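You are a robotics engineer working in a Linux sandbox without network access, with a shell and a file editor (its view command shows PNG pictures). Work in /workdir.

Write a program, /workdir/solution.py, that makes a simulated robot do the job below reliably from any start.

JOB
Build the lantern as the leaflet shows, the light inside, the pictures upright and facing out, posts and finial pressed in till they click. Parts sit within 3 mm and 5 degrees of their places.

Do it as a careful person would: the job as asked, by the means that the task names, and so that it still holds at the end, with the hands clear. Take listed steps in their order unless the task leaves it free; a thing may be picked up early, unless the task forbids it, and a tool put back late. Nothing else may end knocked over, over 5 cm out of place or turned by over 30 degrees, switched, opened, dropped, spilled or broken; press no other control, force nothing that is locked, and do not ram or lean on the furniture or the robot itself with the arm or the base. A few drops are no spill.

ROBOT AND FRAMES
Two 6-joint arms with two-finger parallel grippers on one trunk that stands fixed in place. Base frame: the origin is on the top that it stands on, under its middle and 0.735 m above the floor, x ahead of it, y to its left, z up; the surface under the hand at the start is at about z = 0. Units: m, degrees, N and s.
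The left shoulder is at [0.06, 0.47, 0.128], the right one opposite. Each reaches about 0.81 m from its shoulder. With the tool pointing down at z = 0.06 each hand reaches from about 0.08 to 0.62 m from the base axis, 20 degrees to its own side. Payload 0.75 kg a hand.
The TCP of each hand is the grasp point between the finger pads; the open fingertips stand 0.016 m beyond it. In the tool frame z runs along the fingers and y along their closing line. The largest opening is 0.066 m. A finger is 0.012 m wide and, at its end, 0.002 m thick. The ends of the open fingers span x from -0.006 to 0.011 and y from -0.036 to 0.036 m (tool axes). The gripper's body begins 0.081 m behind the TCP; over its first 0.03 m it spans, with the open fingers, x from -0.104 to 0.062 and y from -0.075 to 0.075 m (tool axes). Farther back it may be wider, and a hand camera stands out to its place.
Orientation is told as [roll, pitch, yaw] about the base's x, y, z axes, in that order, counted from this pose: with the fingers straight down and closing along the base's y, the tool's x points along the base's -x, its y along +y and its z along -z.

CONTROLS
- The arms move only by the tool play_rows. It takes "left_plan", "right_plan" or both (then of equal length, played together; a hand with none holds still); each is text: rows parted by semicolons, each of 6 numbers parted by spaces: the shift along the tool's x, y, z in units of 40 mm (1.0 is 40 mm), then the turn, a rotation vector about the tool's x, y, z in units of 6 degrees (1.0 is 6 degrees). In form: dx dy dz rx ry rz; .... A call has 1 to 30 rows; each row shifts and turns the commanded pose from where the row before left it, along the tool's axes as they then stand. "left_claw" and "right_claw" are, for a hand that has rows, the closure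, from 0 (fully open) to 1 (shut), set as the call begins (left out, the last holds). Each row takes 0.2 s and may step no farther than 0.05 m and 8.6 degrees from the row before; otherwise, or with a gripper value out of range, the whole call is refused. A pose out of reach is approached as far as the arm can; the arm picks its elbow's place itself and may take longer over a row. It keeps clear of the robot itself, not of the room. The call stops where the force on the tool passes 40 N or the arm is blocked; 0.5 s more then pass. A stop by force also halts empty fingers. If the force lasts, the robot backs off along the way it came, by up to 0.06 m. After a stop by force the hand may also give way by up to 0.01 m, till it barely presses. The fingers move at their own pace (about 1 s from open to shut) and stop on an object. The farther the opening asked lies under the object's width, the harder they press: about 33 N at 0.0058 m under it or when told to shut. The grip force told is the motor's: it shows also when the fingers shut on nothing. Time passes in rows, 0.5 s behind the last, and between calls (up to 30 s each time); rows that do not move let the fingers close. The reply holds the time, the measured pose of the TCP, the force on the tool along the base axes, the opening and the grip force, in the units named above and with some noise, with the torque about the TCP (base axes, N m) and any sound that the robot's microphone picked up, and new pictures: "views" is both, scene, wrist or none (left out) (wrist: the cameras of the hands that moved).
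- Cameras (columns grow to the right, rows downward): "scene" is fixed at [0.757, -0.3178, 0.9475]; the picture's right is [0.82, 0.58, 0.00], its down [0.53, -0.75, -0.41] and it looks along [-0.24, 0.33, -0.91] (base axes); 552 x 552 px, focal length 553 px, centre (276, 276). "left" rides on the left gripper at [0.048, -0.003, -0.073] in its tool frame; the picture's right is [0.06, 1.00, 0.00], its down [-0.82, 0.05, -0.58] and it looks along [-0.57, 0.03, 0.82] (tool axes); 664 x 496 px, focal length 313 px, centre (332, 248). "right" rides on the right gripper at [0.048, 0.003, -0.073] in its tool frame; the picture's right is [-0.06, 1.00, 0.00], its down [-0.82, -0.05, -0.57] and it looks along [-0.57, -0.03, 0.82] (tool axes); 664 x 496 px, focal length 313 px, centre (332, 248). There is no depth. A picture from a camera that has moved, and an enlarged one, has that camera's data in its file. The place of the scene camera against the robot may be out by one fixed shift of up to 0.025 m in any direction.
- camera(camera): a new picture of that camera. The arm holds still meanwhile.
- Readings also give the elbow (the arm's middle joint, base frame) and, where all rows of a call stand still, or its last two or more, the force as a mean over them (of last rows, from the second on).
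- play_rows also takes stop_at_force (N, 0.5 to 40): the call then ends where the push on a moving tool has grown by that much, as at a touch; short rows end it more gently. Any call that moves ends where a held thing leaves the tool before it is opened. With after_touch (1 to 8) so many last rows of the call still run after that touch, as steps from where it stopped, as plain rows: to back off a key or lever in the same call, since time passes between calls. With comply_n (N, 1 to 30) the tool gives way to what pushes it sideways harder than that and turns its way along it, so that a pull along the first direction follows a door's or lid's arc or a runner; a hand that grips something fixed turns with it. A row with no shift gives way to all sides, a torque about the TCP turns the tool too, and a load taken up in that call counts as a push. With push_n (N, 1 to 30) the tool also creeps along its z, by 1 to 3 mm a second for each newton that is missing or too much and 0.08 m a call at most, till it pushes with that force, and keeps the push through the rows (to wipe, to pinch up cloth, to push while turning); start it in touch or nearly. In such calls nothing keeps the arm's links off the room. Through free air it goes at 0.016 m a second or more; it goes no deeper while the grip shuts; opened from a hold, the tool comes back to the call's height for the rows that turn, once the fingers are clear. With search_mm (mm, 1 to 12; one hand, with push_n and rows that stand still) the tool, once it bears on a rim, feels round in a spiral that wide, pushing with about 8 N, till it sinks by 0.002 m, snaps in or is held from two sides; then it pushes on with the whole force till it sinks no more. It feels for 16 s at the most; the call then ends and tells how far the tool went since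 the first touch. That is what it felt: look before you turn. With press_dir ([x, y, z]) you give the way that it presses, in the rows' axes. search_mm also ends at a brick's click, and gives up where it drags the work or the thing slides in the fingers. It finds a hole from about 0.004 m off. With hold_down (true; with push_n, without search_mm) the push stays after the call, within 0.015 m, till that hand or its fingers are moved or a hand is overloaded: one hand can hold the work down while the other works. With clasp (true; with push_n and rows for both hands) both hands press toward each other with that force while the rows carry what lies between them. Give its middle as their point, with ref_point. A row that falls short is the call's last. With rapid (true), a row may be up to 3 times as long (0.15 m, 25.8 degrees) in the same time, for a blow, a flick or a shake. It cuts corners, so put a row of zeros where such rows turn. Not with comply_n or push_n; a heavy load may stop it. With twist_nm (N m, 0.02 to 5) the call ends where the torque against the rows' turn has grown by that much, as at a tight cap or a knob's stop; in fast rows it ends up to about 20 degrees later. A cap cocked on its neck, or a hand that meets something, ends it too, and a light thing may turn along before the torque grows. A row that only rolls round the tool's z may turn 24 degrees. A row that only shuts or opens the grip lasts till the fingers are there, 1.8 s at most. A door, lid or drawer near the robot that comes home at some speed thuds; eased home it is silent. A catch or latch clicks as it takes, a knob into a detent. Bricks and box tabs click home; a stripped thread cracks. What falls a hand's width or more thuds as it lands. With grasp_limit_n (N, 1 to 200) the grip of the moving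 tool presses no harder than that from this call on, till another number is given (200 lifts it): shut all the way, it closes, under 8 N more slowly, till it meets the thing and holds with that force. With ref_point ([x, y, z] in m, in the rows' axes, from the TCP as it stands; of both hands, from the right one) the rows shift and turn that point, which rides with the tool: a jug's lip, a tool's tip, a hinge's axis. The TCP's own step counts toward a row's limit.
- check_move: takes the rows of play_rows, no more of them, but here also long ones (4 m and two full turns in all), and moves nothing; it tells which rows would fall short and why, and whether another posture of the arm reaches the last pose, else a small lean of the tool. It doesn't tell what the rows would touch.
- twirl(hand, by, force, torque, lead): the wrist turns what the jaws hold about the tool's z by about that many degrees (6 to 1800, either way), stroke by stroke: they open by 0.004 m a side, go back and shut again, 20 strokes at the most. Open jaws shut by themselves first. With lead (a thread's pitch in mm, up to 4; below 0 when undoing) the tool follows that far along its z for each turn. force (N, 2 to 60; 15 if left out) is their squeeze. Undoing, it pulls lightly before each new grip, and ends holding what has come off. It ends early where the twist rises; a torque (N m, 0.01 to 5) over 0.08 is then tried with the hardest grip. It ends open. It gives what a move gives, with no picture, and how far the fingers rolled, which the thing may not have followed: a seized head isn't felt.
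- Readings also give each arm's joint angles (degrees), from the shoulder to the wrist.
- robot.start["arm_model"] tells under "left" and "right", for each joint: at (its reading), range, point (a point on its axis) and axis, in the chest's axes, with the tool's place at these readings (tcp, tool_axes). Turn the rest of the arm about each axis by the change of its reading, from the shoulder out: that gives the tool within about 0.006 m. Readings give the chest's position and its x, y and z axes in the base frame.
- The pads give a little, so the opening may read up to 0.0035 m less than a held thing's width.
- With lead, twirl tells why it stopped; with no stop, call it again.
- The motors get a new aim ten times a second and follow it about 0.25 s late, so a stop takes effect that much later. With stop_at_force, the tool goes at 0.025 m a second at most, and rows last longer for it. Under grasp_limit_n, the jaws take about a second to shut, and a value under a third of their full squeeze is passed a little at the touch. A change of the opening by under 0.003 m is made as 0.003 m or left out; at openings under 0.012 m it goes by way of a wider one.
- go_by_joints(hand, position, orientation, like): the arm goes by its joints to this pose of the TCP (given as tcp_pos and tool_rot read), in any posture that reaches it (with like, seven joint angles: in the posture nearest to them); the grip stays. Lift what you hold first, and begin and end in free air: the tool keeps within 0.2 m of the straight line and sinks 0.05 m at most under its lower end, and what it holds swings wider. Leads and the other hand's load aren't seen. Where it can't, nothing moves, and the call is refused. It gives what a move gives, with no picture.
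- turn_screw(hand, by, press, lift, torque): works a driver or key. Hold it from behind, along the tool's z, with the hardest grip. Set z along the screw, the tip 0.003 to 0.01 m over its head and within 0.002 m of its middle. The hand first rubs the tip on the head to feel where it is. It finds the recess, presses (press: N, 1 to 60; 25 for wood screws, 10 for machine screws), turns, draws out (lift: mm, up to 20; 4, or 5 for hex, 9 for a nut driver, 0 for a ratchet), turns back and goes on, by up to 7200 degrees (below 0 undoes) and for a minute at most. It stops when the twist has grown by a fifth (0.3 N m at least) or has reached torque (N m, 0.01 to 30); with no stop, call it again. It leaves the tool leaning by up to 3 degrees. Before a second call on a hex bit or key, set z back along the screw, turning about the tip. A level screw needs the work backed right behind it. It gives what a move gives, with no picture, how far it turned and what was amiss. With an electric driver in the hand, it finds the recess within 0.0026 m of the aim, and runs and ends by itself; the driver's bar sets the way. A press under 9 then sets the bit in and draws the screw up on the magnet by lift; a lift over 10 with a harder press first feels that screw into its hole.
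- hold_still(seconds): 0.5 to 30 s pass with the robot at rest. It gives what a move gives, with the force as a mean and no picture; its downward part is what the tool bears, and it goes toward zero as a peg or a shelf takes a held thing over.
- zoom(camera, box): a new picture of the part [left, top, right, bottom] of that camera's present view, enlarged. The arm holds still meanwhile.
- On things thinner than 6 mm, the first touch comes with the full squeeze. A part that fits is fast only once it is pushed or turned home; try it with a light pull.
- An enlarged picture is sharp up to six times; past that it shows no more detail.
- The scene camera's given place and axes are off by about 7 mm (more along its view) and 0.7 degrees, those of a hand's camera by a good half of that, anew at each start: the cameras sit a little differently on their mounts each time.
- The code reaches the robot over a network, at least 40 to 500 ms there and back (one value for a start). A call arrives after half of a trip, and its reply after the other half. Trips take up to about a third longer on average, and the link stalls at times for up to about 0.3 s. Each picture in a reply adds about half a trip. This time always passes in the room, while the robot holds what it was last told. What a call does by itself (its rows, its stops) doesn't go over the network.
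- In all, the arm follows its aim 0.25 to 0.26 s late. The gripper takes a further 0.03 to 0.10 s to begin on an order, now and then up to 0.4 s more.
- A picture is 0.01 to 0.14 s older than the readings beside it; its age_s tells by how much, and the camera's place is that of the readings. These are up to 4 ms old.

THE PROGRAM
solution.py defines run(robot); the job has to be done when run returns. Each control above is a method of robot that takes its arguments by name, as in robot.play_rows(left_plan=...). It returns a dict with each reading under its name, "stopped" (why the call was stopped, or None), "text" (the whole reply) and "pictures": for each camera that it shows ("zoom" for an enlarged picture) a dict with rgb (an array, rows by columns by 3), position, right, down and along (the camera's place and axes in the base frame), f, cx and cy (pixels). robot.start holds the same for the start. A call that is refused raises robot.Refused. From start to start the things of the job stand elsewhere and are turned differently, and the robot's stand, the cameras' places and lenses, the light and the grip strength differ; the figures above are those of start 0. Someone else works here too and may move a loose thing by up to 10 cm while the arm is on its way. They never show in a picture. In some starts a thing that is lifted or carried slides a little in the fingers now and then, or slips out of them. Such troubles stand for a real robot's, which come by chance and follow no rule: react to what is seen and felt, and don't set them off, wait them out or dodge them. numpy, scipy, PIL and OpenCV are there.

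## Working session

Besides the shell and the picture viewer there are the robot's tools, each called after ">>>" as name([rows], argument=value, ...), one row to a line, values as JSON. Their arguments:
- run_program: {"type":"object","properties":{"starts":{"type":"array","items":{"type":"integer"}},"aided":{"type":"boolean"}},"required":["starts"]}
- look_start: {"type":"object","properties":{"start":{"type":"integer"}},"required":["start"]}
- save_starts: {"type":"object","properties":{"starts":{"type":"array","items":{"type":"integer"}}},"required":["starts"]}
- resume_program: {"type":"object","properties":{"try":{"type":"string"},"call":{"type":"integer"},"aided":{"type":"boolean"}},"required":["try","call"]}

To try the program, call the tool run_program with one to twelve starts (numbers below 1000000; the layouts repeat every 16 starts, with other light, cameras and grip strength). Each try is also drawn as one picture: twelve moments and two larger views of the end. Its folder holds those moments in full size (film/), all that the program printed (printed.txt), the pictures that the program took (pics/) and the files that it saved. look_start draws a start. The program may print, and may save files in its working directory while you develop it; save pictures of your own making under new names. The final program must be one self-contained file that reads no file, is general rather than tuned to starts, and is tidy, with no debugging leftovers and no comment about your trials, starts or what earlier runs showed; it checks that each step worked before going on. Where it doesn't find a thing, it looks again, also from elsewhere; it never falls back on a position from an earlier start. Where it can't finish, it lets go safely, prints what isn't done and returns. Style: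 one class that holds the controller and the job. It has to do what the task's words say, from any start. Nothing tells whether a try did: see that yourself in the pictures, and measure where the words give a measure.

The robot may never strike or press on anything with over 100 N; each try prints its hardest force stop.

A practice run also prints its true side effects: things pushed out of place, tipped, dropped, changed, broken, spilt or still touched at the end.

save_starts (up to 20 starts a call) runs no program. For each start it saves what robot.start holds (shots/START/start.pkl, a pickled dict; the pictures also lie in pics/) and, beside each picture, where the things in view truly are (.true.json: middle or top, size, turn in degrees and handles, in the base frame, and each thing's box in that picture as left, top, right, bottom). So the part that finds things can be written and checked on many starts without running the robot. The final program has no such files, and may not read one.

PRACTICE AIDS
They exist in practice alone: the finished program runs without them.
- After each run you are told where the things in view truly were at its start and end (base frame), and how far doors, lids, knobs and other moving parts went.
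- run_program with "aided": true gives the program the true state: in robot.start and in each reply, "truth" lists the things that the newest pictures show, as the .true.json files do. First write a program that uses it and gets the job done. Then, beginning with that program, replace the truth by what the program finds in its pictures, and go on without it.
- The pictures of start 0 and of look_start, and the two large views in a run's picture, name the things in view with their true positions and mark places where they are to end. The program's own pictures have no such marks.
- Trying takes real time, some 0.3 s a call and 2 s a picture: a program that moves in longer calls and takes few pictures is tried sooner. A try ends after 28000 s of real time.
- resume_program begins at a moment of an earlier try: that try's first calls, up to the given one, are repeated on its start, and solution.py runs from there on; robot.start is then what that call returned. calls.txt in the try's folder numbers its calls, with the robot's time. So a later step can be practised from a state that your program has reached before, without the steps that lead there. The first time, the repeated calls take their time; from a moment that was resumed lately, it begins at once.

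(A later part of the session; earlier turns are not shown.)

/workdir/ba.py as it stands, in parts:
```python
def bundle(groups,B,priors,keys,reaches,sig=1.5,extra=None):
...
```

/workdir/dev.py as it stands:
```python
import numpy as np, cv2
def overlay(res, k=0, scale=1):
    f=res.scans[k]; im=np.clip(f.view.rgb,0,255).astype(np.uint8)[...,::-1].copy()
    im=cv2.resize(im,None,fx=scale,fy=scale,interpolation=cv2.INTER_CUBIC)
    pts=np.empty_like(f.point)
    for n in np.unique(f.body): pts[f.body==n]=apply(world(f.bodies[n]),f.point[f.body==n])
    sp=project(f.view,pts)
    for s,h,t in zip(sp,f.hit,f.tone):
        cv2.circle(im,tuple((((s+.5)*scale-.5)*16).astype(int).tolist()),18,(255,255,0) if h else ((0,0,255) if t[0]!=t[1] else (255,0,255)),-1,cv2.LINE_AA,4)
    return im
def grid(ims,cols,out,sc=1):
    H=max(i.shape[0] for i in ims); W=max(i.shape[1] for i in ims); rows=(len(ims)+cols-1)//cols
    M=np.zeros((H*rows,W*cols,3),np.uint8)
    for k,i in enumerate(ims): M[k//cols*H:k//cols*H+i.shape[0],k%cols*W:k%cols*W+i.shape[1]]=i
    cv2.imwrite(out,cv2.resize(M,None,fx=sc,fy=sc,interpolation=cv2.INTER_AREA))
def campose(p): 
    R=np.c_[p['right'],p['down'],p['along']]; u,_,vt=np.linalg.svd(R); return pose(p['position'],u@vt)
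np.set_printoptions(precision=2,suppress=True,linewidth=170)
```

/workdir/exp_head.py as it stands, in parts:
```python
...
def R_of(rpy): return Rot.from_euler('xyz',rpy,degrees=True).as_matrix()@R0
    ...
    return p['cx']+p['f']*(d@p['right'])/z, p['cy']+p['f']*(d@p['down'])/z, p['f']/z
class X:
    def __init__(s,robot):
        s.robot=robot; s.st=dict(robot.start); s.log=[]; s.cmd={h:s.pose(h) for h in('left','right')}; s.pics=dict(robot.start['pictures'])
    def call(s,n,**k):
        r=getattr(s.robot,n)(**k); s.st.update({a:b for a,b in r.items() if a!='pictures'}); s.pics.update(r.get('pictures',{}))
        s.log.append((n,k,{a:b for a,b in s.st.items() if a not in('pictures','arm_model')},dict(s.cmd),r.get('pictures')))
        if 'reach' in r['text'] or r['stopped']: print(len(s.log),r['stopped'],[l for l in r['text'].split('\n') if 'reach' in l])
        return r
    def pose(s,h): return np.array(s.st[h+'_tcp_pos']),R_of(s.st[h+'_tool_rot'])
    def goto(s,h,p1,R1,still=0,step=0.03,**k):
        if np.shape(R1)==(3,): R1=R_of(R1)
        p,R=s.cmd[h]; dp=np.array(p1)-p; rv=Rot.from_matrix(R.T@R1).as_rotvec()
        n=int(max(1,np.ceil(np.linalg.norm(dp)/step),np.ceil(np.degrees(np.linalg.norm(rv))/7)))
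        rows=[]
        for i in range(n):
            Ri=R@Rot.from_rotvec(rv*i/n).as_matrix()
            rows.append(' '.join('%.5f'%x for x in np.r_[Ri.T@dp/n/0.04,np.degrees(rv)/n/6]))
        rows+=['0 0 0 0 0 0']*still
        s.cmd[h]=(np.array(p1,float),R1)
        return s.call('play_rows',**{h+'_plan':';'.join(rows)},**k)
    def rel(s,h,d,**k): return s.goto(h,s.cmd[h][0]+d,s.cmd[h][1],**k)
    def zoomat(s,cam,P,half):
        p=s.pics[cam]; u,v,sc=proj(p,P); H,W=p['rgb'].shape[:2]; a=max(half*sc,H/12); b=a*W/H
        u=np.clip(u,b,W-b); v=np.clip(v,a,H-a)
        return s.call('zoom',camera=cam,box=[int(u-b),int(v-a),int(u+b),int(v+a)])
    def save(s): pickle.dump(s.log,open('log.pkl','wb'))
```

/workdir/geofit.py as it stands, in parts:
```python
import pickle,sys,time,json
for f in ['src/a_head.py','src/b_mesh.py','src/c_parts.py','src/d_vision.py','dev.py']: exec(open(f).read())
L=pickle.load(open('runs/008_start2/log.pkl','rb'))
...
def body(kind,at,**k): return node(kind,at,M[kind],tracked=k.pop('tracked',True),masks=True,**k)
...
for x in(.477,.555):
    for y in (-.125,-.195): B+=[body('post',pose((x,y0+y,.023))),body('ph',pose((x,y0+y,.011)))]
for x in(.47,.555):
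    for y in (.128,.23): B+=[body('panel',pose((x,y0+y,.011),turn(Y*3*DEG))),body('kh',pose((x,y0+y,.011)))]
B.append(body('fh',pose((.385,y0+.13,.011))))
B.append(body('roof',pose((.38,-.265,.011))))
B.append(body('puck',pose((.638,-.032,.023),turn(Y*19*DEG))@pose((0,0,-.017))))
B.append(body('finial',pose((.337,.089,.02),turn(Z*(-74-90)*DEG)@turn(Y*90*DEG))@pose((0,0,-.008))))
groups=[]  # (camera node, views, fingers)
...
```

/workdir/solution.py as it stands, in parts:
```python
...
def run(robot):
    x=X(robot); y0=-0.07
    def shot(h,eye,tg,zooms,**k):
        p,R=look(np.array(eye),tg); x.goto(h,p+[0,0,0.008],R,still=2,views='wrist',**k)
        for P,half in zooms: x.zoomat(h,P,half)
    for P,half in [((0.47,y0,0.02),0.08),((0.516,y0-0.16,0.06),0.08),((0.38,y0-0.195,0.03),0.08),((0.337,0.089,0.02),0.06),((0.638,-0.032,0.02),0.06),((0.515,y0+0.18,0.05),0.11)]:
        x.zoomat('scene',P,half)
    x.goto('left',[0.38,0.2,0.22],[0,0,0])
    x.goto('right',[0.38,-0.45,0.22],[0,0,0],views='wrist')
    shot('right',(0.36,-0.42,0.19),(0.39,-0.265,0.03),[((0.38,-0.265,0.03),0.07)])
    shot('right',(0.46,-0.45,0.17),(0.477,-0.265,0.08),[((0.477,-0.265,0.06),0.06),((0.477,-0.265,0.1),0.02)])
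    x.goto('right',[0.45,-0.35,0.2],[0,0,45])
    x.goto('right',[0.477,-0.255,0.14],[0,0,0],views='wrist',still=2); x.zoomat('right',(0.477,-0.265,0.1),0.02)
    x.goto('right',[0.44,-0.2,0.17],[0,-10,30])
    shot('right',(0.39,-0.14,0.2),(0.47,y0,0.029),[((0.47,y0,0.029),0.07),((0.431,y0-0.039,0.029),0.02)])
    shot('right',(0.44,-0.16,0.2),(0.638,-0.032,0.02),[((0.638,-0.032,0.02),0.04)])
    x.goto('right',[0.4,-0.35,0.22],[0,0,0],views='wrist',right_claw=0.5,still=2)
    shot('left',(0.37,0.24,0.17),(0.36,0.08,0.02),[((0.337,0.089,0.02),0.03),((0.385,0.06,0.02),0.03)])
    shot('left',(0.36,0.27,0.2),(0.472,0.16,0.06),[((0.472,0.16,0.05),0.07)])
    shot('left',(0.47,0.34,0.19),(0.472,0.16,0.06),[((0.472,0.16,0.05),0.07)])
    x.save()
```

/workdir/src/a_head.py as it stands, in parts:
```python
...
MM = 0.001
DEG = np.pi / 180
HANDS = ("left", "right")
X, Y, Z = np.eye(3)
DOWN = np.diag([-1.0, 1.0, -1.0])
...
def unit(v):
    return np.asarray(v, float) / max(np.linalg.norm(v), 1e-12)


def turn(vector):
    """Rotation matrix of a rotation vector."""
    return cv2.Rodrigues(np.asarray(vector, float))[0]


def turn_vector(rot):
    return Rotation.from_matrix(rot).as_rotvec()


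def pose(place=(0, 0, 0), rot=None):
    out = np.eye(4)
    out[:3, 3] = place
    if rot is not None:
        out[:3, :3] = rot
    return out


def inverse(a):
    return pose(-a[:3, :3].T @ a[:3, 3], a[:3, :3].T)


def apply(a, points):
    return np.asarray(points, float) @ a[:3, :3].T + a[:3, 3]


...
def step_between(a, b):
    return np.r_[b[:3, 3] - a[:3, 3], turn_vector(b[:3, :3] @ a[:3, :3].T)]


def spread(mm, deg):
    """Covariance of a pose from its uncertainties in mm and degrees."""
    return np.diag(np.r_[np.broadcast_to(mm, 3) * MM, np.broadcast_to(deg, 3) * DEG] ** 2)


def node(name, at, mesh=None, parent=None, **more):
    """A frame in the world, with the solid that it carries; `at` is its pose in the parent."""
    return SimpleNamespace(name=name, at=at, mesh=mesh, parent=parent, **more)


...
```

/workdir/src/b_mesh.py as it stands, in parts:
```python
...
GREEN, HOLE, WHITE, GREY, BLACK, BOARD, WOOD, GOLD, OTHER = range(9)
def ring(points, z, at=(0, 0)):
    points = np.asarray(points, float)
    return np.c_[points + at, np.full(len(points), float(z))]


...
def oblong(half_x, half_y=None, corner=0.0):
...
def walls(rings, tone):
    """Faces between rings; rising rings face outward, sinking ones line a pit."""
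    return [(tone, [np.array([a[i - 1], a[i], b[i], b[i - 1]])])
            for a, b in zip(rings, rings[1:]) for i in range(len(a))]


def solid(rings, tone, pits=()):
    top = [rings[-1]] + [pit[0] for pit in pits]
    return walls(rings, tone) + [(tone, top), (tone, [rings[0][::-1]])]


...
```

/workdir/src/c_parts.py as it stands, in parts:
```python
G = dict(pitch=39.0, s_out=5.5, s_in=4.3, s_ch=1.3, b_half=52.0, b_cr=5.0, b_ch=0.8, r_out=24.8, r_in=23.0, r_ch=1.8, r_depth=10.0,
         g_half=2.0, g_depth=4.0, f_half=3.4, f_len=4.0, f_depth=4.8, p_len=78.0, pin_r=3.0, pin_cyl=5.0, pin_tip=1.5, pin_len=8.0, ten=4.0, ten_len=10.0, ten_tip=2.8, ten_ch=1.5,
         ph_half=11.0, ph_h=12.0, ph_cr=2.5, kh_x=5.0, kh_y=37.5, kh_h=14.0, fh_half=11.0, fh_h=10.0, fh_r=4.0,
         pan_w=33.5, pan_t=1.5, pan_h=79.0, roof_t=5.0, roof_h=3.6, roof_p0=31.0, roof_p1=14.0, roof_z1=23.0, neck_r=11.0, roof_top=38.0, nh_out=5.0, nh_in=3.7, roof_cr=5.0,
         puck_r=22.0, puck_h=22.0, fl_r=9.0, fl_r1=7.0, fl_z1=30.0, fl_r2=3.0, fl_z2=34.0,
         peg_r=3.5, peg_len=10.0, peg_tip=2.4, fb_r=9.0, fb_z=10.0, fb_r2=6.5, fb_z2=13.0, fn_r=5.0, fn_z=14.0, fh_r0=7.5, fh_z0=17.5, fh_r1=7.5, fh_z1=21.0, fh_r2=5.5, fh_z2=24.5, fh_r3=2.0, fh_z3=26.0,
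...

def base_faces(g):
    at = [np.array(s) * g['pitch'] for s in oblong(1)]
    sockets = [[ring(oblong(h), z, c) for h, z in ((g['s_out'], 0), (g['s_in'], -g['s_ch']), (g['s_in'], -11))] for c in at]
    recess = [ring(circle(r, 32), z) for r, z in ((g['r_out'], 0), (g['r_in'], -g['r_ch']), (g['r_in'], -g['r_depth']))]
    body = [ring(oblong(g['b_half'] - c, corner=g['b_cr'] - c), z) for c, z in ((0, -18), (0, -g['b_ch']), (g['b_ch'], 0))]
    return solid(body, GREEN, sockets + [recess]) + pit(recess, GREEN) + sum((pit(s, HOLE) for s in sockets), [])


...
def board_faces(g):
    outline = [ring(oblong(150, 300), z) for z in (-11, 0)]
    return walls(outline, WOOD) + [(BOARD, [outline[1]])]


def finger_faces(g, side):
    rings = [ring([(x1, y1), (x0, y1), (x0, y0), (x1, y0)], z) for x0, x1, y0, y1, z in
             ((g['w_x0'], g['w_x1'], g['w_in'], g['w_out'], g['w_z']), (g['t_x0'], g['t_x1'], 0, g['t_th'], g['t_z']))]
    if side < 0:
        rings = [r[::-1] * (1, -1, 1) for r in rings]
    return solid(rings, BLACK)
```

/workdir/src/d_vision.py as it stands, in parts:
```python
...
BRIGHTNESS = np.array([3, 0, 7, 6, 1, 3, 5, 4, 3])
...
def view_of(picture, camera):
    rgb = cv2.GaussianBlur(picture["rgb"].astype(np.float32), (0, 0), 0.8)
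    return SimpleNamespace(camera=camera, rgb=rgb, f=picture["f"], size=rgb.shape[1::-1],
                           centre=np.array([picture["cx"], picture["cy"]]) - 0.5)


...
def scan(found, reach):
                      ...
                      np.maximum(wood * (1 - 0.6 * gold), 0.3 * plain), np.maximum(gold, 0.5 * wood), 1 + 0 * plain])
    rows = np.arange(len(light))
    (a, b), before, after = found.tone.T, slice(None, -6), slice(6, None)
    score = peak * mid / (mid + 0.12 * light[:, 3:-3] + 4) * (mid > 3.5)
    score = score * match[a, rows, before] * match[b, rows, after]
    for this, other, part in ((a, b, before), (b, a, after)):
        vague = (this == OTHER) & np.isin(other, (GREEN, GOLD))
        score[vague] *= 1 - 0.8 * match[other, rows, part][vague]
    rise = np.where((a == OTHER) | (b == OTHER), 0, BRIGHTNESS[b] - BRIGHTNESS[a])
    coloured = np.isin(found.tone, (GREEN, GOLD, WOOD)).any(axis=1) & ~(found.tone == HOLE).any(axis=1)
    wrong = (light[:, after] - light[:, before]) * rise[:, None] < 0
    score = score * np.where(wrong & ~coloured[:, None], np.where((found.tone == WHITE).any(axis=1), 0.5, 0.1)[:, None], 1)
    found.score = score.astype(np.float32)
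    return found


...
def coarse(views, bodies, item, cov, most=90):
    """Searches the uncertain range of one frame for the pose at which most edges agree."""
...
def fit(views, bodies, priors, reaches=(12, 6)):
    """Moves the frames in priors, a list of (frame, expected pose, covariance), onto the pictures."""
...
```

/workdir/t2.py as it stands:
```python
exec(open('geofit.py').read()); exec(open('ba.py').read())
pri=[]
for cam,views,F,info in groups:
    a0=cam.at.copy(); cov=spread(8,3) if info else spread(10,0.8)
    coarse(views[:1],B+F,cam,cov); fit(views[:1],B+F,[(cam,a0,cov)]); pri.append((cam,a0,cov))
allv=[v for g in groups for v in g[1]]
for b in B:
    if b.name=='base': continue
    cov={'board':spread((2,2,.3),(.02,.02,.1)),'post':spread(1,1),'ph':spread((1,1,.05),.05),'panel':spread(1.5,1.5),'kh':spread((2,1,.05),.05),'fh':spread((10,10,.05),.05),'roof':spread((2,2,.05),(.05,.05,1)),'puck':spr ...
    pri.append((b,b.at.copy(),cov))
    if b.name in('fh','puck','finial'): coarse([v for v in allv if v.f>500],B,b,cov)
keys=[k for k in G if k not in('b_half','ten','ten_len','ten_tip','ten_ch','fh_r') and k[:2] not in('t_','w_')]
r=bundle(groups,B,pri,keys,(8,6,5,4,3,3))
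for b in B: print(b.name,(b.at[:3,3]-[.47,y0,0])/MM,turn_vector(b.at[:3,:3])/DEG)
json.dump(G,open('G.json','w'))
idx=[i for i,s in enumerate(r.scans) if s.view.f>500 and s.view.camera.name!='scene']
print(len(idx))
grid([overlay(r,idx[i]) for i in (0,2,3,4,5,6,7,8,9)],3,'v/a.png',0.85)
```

View /workdir/v/a.png

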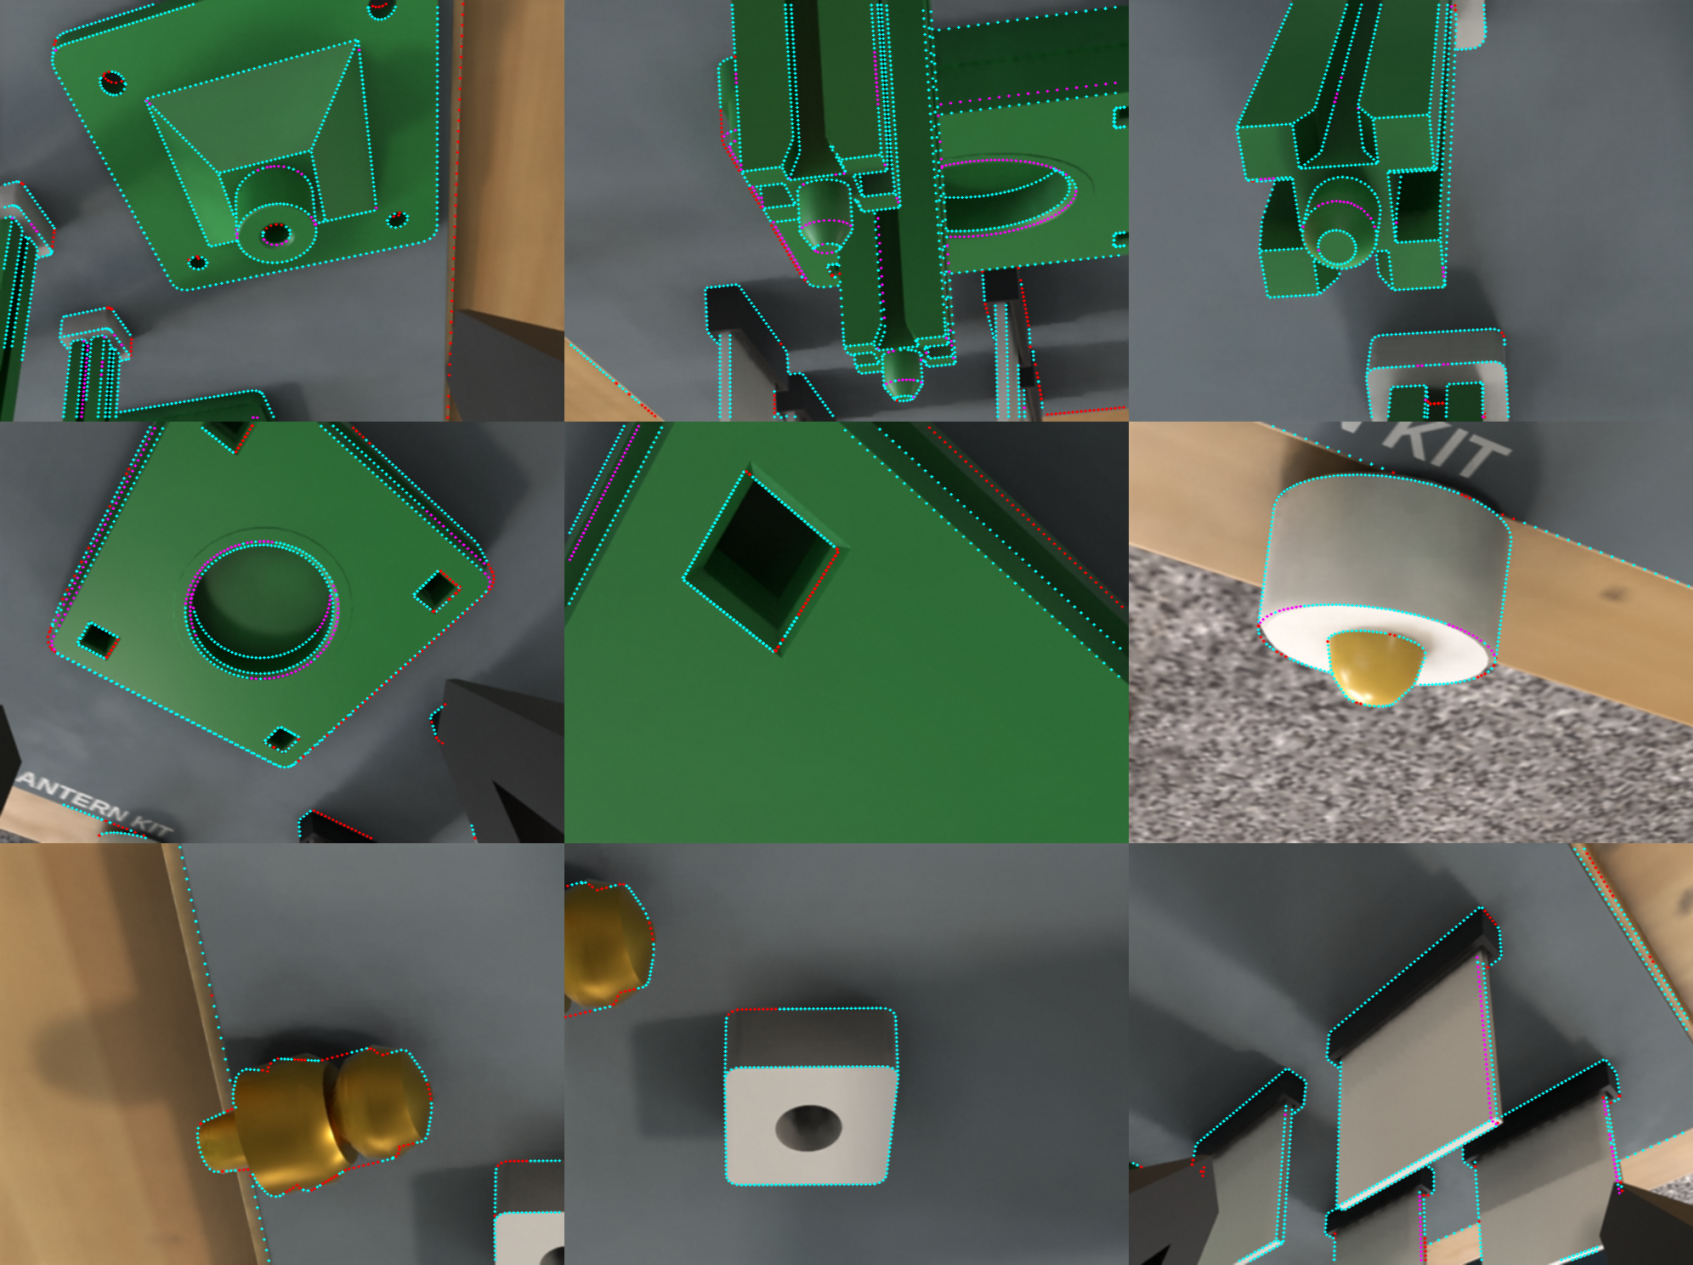

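```bash
cd /workdir; python3 -c "
import cv2,numpy as np
P='runs/008_start2/pics/'
def c(f,x0,y0,x1,y1,s,g=1.0):
    im=cv2.imread(P+f)[y0:y1,x0:x1]; im=(255*(im/255.)**g).astype(np.uint8); return cv2.resize(im,(640,480),interpolation=cv2.INTER_CUBIC)
a=c('019_zoom.png',60,90,420,360,2,0.6); b=c('001_zoom.png',90,230,410,470,2,0.6); d=c('004_zoom.png',150,180,400,368,2); e=c('036_zoom.png',100,40,600,415,1,0.8)
cv2.imwrite('v/a.png',np.vstack([np.hstack([a,b]),np.hstack([d,e])]))"
```

```text
(no output)
```

View /workdir/v/a.png

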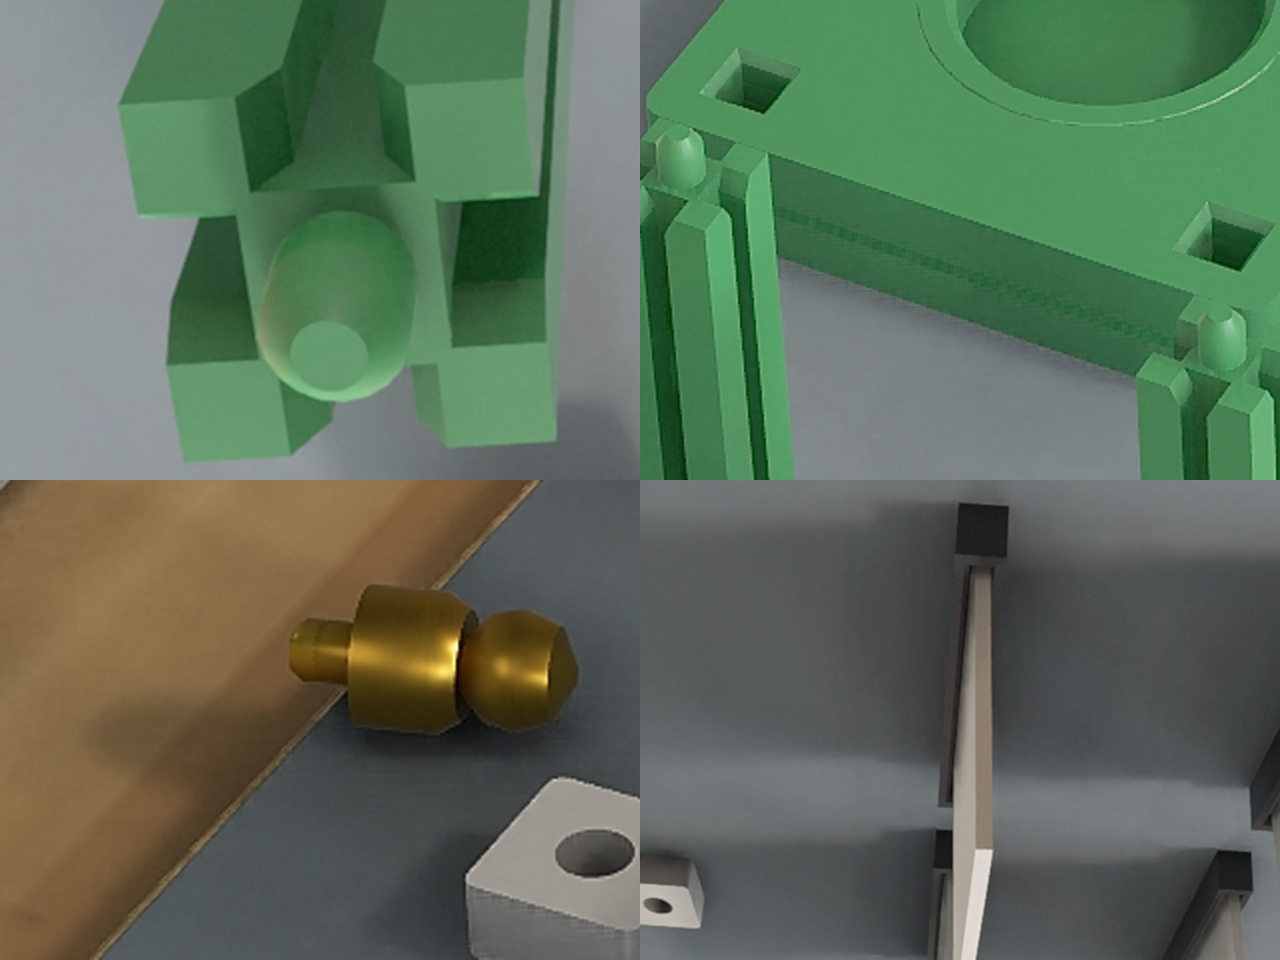

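```bash
cd /workdir; python3 - <<'E'
s=open('src/c_parts.py').read()
s=s.replace("""    body = [ring(oblong(g['b_half'] - c, corner=g['b_cr'] - c), z) for c, z in ((0, -18), (0, -g['b_ch']), (g['b_ch'], 0))]""",
"""    body = [ring(oblong(h, corner=c), z) for h, c, z in ((g['b_half'], g['b_cr'], -18), (g['b_half'], g['b_cr'], -g['b_z0']), (g['b_top'], g['b_cr1'], -g['b_z1']), (g['b_top'], g['b_cr1'], 0))]""")
s=s.replace("def base_faces(g):","""G.update(b_z0=10.0,b_z1=8.0,b_top=50.1,b_cr1=4.0,b_cr=5.5,pitch=38.0,s_out=5.5,s_in=4.3,s_ch=1.3,r_out=24.0,r_in=22.5,r_ch=1.5,g_half=1.85,f_half=3.35,f_len=3.1,f_depth=4.0,p_len=80.0,pin_len=7.0,ph_half=12.0,ph_h=11.0,ph_cr=2.0,fh_half=12.0,fh_h=11.0,
  roof_t=5.3,neck_r=12.0,roof_z1=22.5,nh_out=5.3,nh_in=4.2,peg_r=3.9,peg_len=8.0,peg_tip=2.6,fb_z=11.0,fb_r2=6.5,fb_z2=14.0,fn_r=4.0,fn_z=14.2,fh_r0=6.3,fh_z0=16.5,fh_r1=7.5,fh_z1=20.5,fh_r2=5.5,fh_z2=25.2,fh_r3=0.8,fh_z3=28.0,ten_len=9.0,puck_h=22.5,fl_r1=7.7,fl_z1=28.4,fl_r2=4.5,fl_z2=32.2)
def base_faces(g):""")
open('src/c_parts.py','w').write(s)
s=open('geofit.py').read()
s=s.replace("turn(Z*(-74-90)*DEG)@turn(Y*90*DEG))@pose((0,0,-.008))","turn(Z*(-74+90)*DEG)@turn(Y*90*DEG))@pose((0,0,-.010))").replace("pose((x,y0+y,.023))","pose((x,y0+y,.022))").replace("(.385,y0+.13,.011)","(.374,y0+.13,.011)")
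open('geofit.py','w').write(s)
s=open('t2.py').read()
s=s.replace("'ph':spread((1,1,.05),.05)","'ph':spread((.02,.02,.02),.05)").replace("'b_half',","'b_ch','b_half',").replace("(0,2,3,4,5,6,7,8,9)],3","(4,5,7)],3").replace("'puck':spread(3,12)","'puck':spread(3,4)").replace("pose((.638","pose((.639")
s=s.replace("for b in B: print","for b in B:\n  if b.name not in('ph','post'): print")
open('t2.py','w').write(s)
E
python3 t2.py
```

```text
pitch=38.04(0.01) s_out=5.37(0.02) s_in=4.17(0.02) s_ch=1.64(0.05) b_cr=6.13(0.22) r_out=23.97(0.05) r_in=22.43(0.04) r_ch=1.16(0.06) r_depth=10.05(0.09) g_half=1.83(0.02) g_depth=3.89(0.06) f_half=3.33(0.03) f_len=3.14(0.12) f_depth=3.95(0.03) p_len=79.97(0.06) pin_r=3.10(0.03) pin_cyl=4.87(0.10) pin_tip=1.54(0.05) pin_len=7.04(0.07) ph_half=12.08(0.02) ph_h=10.97(0.06) ph_cr=2.09(0.10) kh_x=5.11(0.02) kh_y=37.43(0.05) kh_h=13.89(0.10) fh_half=12.10(0.02) fh_h=10.96(0.06) pan_w=33.65(0.05) pan_t=1.57(0.02) pan_h=79.31(0.67) roof_t=5.03(0.06) roof_h=3.64(0.04) roof_p0=31.01(0.04) roof_p1=14.01(0.06) roof_z1=22.17(0.10) neck_r=12.06(0.06) roof_top=37.37(0.11) nh_out=4.30(0.10) nh_in=4.02(0.17) roof_cr=6.01(0.19) puck_r=21.91(0.03) puck_h=22.35(0.06) fl_r=9.12(0.10) fl_r1=7.83(0.22) fl_z1=27.77(0.47) fl_r2=4.73(0.25) fl_z2=31.78(0.20) peg_r=3.90(0.10) peg_len=9.09(0.21) peg_tip=2.63(0.37) fb_r=9.00(0.06) fb_z=9.72(0.35) fb_r2=6.98(0.27) fb_z2=13.25(0.28) fn_r=4.07(1.37) fn_z=14.08(1.08) fh_r0=6.76(0.16) fh_z0=15.66(0.22) fh_r1=7.79(0.08) fh_z1=19.59(0.22) fh_r2=5.97(0.13) fh_z2=24.59(0.17) fh_r3=1.17(0.62) fh_z3=27.03(0.28) b_z0=10.07(0.07) b_z1=9.93(0.09) b_top=50.05(0.02) b_cr1=4.23(0.21)
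board [ 0.17 -0.02  8.3 ] [ 0.02  0.01 -0.04]
base [ 0.  0. 29.] [0. 0. 0.]
panel [  0.07 128.03  11.05] [-0.05  2.73  0.02]
kh [  0.04 128.09  10.99] [-0.  0.  0.]
panel [ -0.01 230.28  11.11] [-0.01  2.79  0.01]
kh [  0.02 230.34  10.98] [0. 0. 0.]
panel [ 85.07 128.16  10.95] [-0.06  2.74  0.04]
kh [ 85.12 128.17  11.01] [ 0.   -0.   -0.01]
panel [ 85.03 230.49  11.19] [0.15 2.84 0.06]
kh [ 85.12 230.38  11.01] [ 0.   -0.   -0.01]
fh [-95.03 130.11  11.  ] [-0.01 -0.   -0.  ]
roof [ -90.06 -195.1    11.  ] [-0.01  0.03  0.02]
puck [162.9   37.79   7.39] [-1.04 19.59 -0.72]
finial [-142.14  156.29   19.63] [-4.86 90.38 19.76]
11
```

View /workdir/v/a.png

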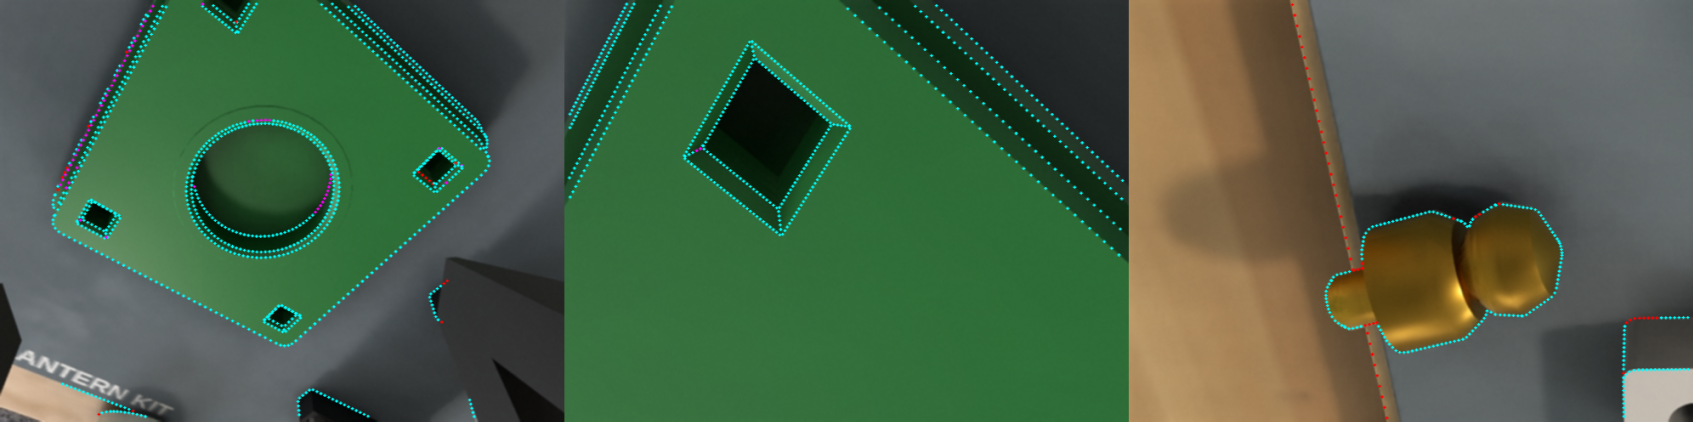

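```bash
cd /workdir
python3 - <<'E'
s=open('/workdir/src/c_parts.py').read()
s=s.replace("""    outline = [ring(oblong(150, 300), z) for z in (-11, 0)]
    return walls(outline, WOOD) + [(BOARD, [outline[1]])]""","""    wood = [ring(oblong(g['bw_x'], g['bw_y']), z) for z in (-11, -g['bw_z'])]
    return solid(wood, WOOD) + [(BOARD, [ring(oblong(g['bm_x'], g['bm_y']), 0)])]""")
s=s.replace("def base_faces(g):","""G.update(bw_x=150.,bw_y=300.,bw_z=0.6,bm_x=148.5,bm_y=298.5,s_out=5.38,s_in=4.17,s_ch=1.6,b_cr=6.,b_cr1=4.,b_top=50.,b_z0=10.01,b_z1=10.,r_ch=1.3,pan_w=33.6,roof_t=5.,roof_z1=22.,roof_cr=6.,kh_x=5.1,peg_len=9.,fb_z=10.,fb_r2=7.,fb_z2=13.,fn_z=13.2,fh_r0=6.7,fh_z0=15.6,fh_r1=7.8,fh_z1=19.6,fh_r2=6.,fh_z2=24.6,fh_z3=27.,fh_r3=1.,nh_out=5.,nh_in=4.1)
G.update(w_z=-30.,w_x0=-17.5,w_x1=24.,w_in=4.5,w_out=18.,t_in=0.)
def base_faces(g):""").replace("(g['t_x0'], g['t_x1'], 0, g['t_th'], g['t_z'])","(g['t_x0'], g['t_x1'], g['t_in'], g['t_th'], g['t_z'])")
open('/workdir/src/c_parts.py','w').write(s)
s=open('/workdir/src/d_vision.py').read()
s=s.replace("rise = np.where((a == OTHER) | (b == OTHER), 0, BRIGHTNESS[b] - BRIGHTNESS[a])","rise = (BRIGHTNESS[b] - BRIGHTNESS[a]) * ((found.tone != OTHER).all(axis=1) | (found.tone == BLACK).any(axis=1))")
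open('/workdir/src/d_vision.py','w').write(s)
s=open('/workdir/t2.py').read()
s=s.replace("'board':spread((2,2,.3)","'board':spread((2,2,.01)").replace("keys=[k","keys=['bw_x','bw_y','bw_z','bm_x','bm_y','nh_out','nh_in','roof_top','puck_h','pan_h','pan_w','pin_r'] or [k").replace("if b.name not in('ph','post')","if b.name=='board'")
open('/workdir/t2.py','w').write(s)
E
python3 t2.py
cat > t3.py <<'E'
exec(open('geofit.py').read()); exec(open('ba.py').read())
makers={k:makers[k] for k in('fl','fr')}
def Tof(st,c): return pose(st[c+'_tcp_pos'],Rotation.from_euler('xyz',st[c+'_tool_rot'],degrees=True).as_matrix()@DOWN)
def fing(tool,gap): return [body('fl',pose((0,gap/2,0)),parent=tool),body('fr',pose((0,-gap/2,0)),parent=tool)]
groups=[];pri=[];mounts={}
def addhand(s,c,p,st):
    if (s,c) not in mounts:
        cam=node(c,inverse(Tof(st,c))@campose(p)); mounts[s,c]=cam; a0=cam.at.copy(); cov=spread(3,.3); pri.append((cam,a0,cov))
        v=view_of(p,cam); F=fing(None,st[c+'_finger_gap']); coarse([v],F,cam,cov)
    cam=mounts[s,c]; groups.append([cam,[view_of(p,cam)],fing(None,st[c+'_finger_gap']),1])
for s in range(16):
    S=pickle.load(open(f'shots/{s}/start.pkl','rb'))
    for c in HANDS: addhand(s,c,S['pictures'][c],S)
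n0=len(groups)
for n,k,st,cmd,pics in L:
    for c,p in (pics or {}).items():
        if c in HANDS and st[c+'_finger_gap']<0.06: addhand(2,c,p,st)
n1=len(groups)
for n,k,st,cmd,pics in pickle.load(open('runs/007_start2/log.pkl','rb')):
    if n=='zoom':
        cam=node('s',campose(pics['zoom'])); tool=node('t',Tof(st,'right')); F=fing(tool,st['right_finger_gap']); v=view_of(pics['zoom'],cam)
        cov=spread(15,2); a0=tool.at.copy(); coarse([v],F,tool,cov); groups.append([cam,[v],F,0]); pri.append((tool,a0,cov)); print(st['right_finger_gap'])
keys=['t_x0','t_x1','t_z','t_th','t_in','w_x0','w_x1','w_in','w_out']
r=bundle(groups,[],pri,keys,(12,10,8,6,4,3),sig=3)
D=np.array([step_between(m,c.at) for c,m,_ in pri[:32]]); print(D[:,:3].mean(0)/MM,D[:,:3].std(0)/MM,D[:,3:].mean(0)/DEG,D[:,3:].std(0)/DEG,abs(D[:,:3]).max(0)/MM)
print(pri[0][1],pri[1][1])
grid([overlay(r,i) for i in (0,3,n0,n1,n1+1,n1+2)],3,'v/a.png',0.8)
E
python3 t3.py
```

```text
bw_x=149.76(0.06) bw_y=299.46(0.09) bw_z=3.58(0.19) bm_x=146.48(0.04) bm_y=297.03(0.08) nh_out=4.19(0.09) nh_in=4.00(0.19) roof_top=37.18(0.10) puck_h=22.33(0.05) pan_h=79.33(0.67) pan_w=33.61(0.05) pin_r=3.08(0.03)
board [-0.23  0.19 10.99] [-0.02 -0.02 -0.01]
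11
0.0259
0.0259
0.0259
t_x0=-3.26(0.55) t_x1=7.32(0.53) t_z=22.46(0.36) t_th=3.06(0.24) t_in=1.71(0.16) w_x0=-22.63(0.57) w_x1=18.54(0.51) w_in=7.11(0.17) w_out=23.32(0.24)
[ 0.41 -0.82  1.29] [3.   3.09 4.41] [ 0.06  0.05 -0.18] [0.27 0.22 0.45] [ 6.66  7.28 12.48]
[[ 0.06 -0.82 -0.57  0.05]
 [ 1.    0.05  0.03 -0.  ]
 [ 0.   -0.58  0.82 -0.07]
 [ 0.    0.    0.    1.  ]] [[-0.06 -0.82 -0.57  0.05]
 [ 1.   -0.05 -0.03  0.  ]
 [-0.   -0.57  0.82 -0.07]
 [ 0.    0.    0.    1.  ]]
```

View /workdir/v/a.png

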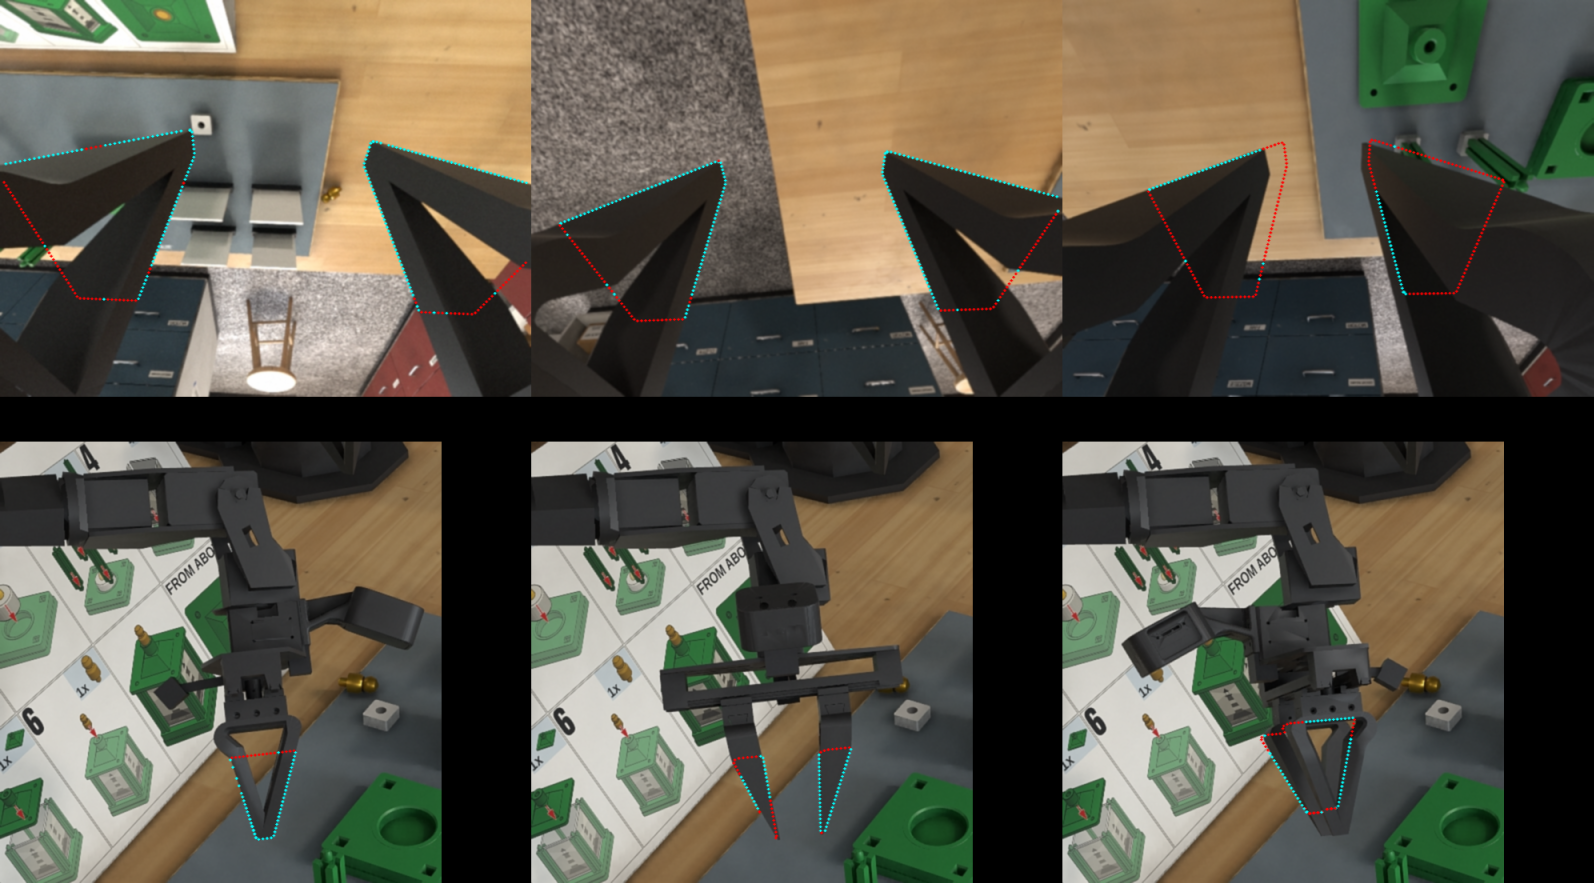

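```bash
cd /workdir; cat > src/e_arm.py <<'E'
# ---------------------------------------------------------------- the arm

UPPER, CRANK, FORE, HAND = np.hypot(0.3, 0.06), np.arctan2(0.06, 0.3), 0.3, 0.2
LOWEST = np.array([-100, -60, 24, -140, 14, -168]) * DEG
HIGHEST = np.array([100, 67, 150, 140, 121, 168]) * DEG
LEVER = np.array([0.6, 0.6, 0.45, 0.22, 0.22, 0.1])


def about_z(a):
    c, s = np.cos(a), np.sin(a)
    return np.array([[c, -s, 0], [s, c, 0], [0, 0, 1]])


def about_y(a):
    c, s = np.cos(a), np.sin(a)
    return np.array([[c, 0, s], [0, 1, 0], [-s, 0, c]])


def chain(shoulder, q):
    """The tool's pose, and a point and the direction of each joint's axis."""
    swing = about_z(q[0])
    fore = swing @ about_y(q[1] + q[2])
    elbow = shoulder + UPPER * swing @ about_y(q[1] + CRANK)[:, 2]
    wrist = elbow + FORE * fore[:, 2]
    rolled = fore @ about_z(q[3])
    rot = rolled @ about_y(q[4]) @ about_z(q[5])
    points = np.array([shoulder, shoulder, elbow, wrist, wrist, wrist])
    axes = np.array([Z, swing[:, 1], swing[:, 1], fore[:, 2], rolled[:, 1], rot[:, 2]])
    return pose(wrist + HAND * rot[:, 2], rot), points, axes


def jacobian(shoulder, q):
    tool, points, axes = chain(shoulder, q)
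    return np.c_[np.cross(axes, tool[:3, 3] - points), axes].T


def joints_for(shoulder, tool, near=None):
    """Joint angles for a tool pose, elbow up; beyond reach the arm is simply stretched."""
    wrist = tool[:3, 3] - HAND * tool[:3, 2] - shoulder
    bend = np.arccos(np.clip((wrist @ wrist - UPPER ** 2 - FORE ** 2) / (2 * UPPER * FORE), -1, 1))
    lean = np.arctan2(np.hypot(*wrist[:2]), wrist[2]) - np.arctan2(FORE * np.sin(bend), UPPER + FORE * np.cos(bend))
    swing = np.arctan2(wrist[1], wrist[0])
    m = (about_z(swing) @ about_y(lean + bend)).T @ tool[:3, :3]
    q = np.array([swing, lean - CRANK, bend + CRANK, np.arctan2(m[1, 2], m[0, 2]),
                  np.arccos(np.clip(m[2, 2], -1, 1)), np.arctan2(m[2, 1], -m[2, 0])])
    return q if near is None else near + (q - near + np.pi) % (2 * np.pi) - np.pi


def in_range(q, margin=0.0):
    return bool((q > LOWEST + margin).all() and (q < HIGHEST - margin).all())


def weight_levers(shoulder, q):
    """The moment of the arm's own weight about each joint, in N m."""
    tool, points, axes = chain(shoulder, q)
    places = np.array([(points[1] + points[2]) / 2, (points[2] + points[3]) / 2,
                       apply(tool, (-0.01, 0, -0.12))])
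    loads = np.array([0.85, 0.75, 0.8])[:, None] * -9.8 * Z
    first = (0, 0, 1, 2, 2, 2)
    return np.array([axes[j] @ np.cross(places[first[j]:] - points[j], loads[first[j]:]).sum(axis=0)
                     for j in range(6)])


def row_text(poses):
    rows = []
    for a, b in zip(poses, poses[1:]):
        step = inverse(a) @ b
        rows.append(" ".join("%.5f" % v for v in np.r_[step[:3, 3] / 0.04, turn_vector(step[:3, :3]) / (6 * DEG)]))
    return ";".join(rows)


E
cat src/a_head.py src/e_arm.py exp_head.py - > solution.py <<'E'
SH={'left':np.array([0.06,0.47,0.1281]),'right':np.array([0.06,-0.47,0.1281])}
def run(robot):
    x=X(robot); y0=-0.07; dice=np.random.default_rng(1)
    Q={h:joints_for(SH[h],pose(*x.cmd[h])) for h in HANDS}
    def play(h,qs,tag='',**k):
        ps=[chain(SH[h],q)[0] for q in [Q[h]]+list(qs)]; Q[h]=qs[-1]; x.cmd[h]=(ps[-1][:3,3],ps[-1][:3,:3])
        r=x.call('play_rows',**{h+'_plan':row_text(ps)},**k); x.log[-1][1]['tag']=(tag,h,Q[h]); return r
    def go(h,T,tag='',**k):
        q=joints_for(SH[h],T) if np.ndim(T)==2 else T
        n=int(np.ceil(max((abs(q-Q[h])*LEVER).sum()/0.04,abs(q-Q[h]).sum()/(8*DEG),1)))
        qs=[Q[h]+(q-Q[h])*(i+1)/n for i in range(n)]
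        while len(qs)>30: play(h,qs[:30]); qs=qs[30:]
        return play(h,qs,tag,**k)
    W=np.array([.45,.6,.6,.9,.3,.6])*DEG
    def dither(h,amps,tag,**k):
        q=Q[h]; return play(h,[q+a*W for a in amps]+[q],tag,**k)
    pats={'A':[(-1)**i*a for i,a in enumerate(np.linspace(3,.6,12))],
          'B':[s*a for i,a in enumerate(np.linspace(1.8,.6,7)) for s in [(-1)**i]*2],
          'C':[(-1)**i*a for i,a in enumerate(np.linspace(2,.8,6))]}
    go('left',pose((.35,.35,.25),DOWN))
    h='right'
    go(h,pose((.38,-.4,.24),DOWN))
    for T in (pose((.46,-.1,.15),R_of([0,-30,0])),pose((.5,-.07,.18),R_of([35,0,0])@about_z(-90*DEG)),pose((.38,-.25,.2),DOWN)):
        q=joints_for(SH[h],T); print(q/DEG); go(h,q)
        for s in (1,-1,1,-1):
            go(h,q-s*2.5*DEG*np.array([1,1,-1,1,1,1])); go(h,q,'edge%d'%s,**({'views':'wrist'} if T[0,3]==.46 else {}))
        for name,amps in pats.items():
            for i in range(5):
                go(h,q+dice.choice([-1,1],6)*1.5*DEG*np.array([1,.7,.7,1,1,1])); go(h,q); dither(h,amps,name,**({'views':'wrist'} if T[0,3]==.46 and name=='B' else {}))
    # fingers
    go('right',pose((.42,-.06,.2),R_of([30,0,0])@about_z(-90*DEG)))
    for claw in (0,.4,.7,1):
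        play('right',[Q['right']]*10,'claw',right_claw=claw,views='wrist')
    tip=np.array([.42,-.06,.19])
    def look(eye,target):
        a=unit(np.array(target,float)-eye); y=unit(np.cross([0,0,1.],a)); R=np.c_[np.cross(y,a),y,a]@about_y(15*DEG)
        return pose(np.array(eye)-R@[0.048,0,-0.073],R)
    play('right',[Q['right']]*10,'claw',right_claw=.6)
    go('left',look((.42,.16,.26),tip)); 
    for yaw in (-90,-45,0):
        go('right',pose((.42,-.06,.2),R_of([30,0,0])@about_z(yaw*DEG))); play('left',[Q['left']]*2,'obs',views='wrist'); x.zoomat('left',tip+[0,-.015,.02],.06)
    x.save()
E
sed -i 's/^class X:/class XX:/; s/x=X(robot)/x=XX(robot)/' solution.py exp_head.py
```

```text
(no output)
```

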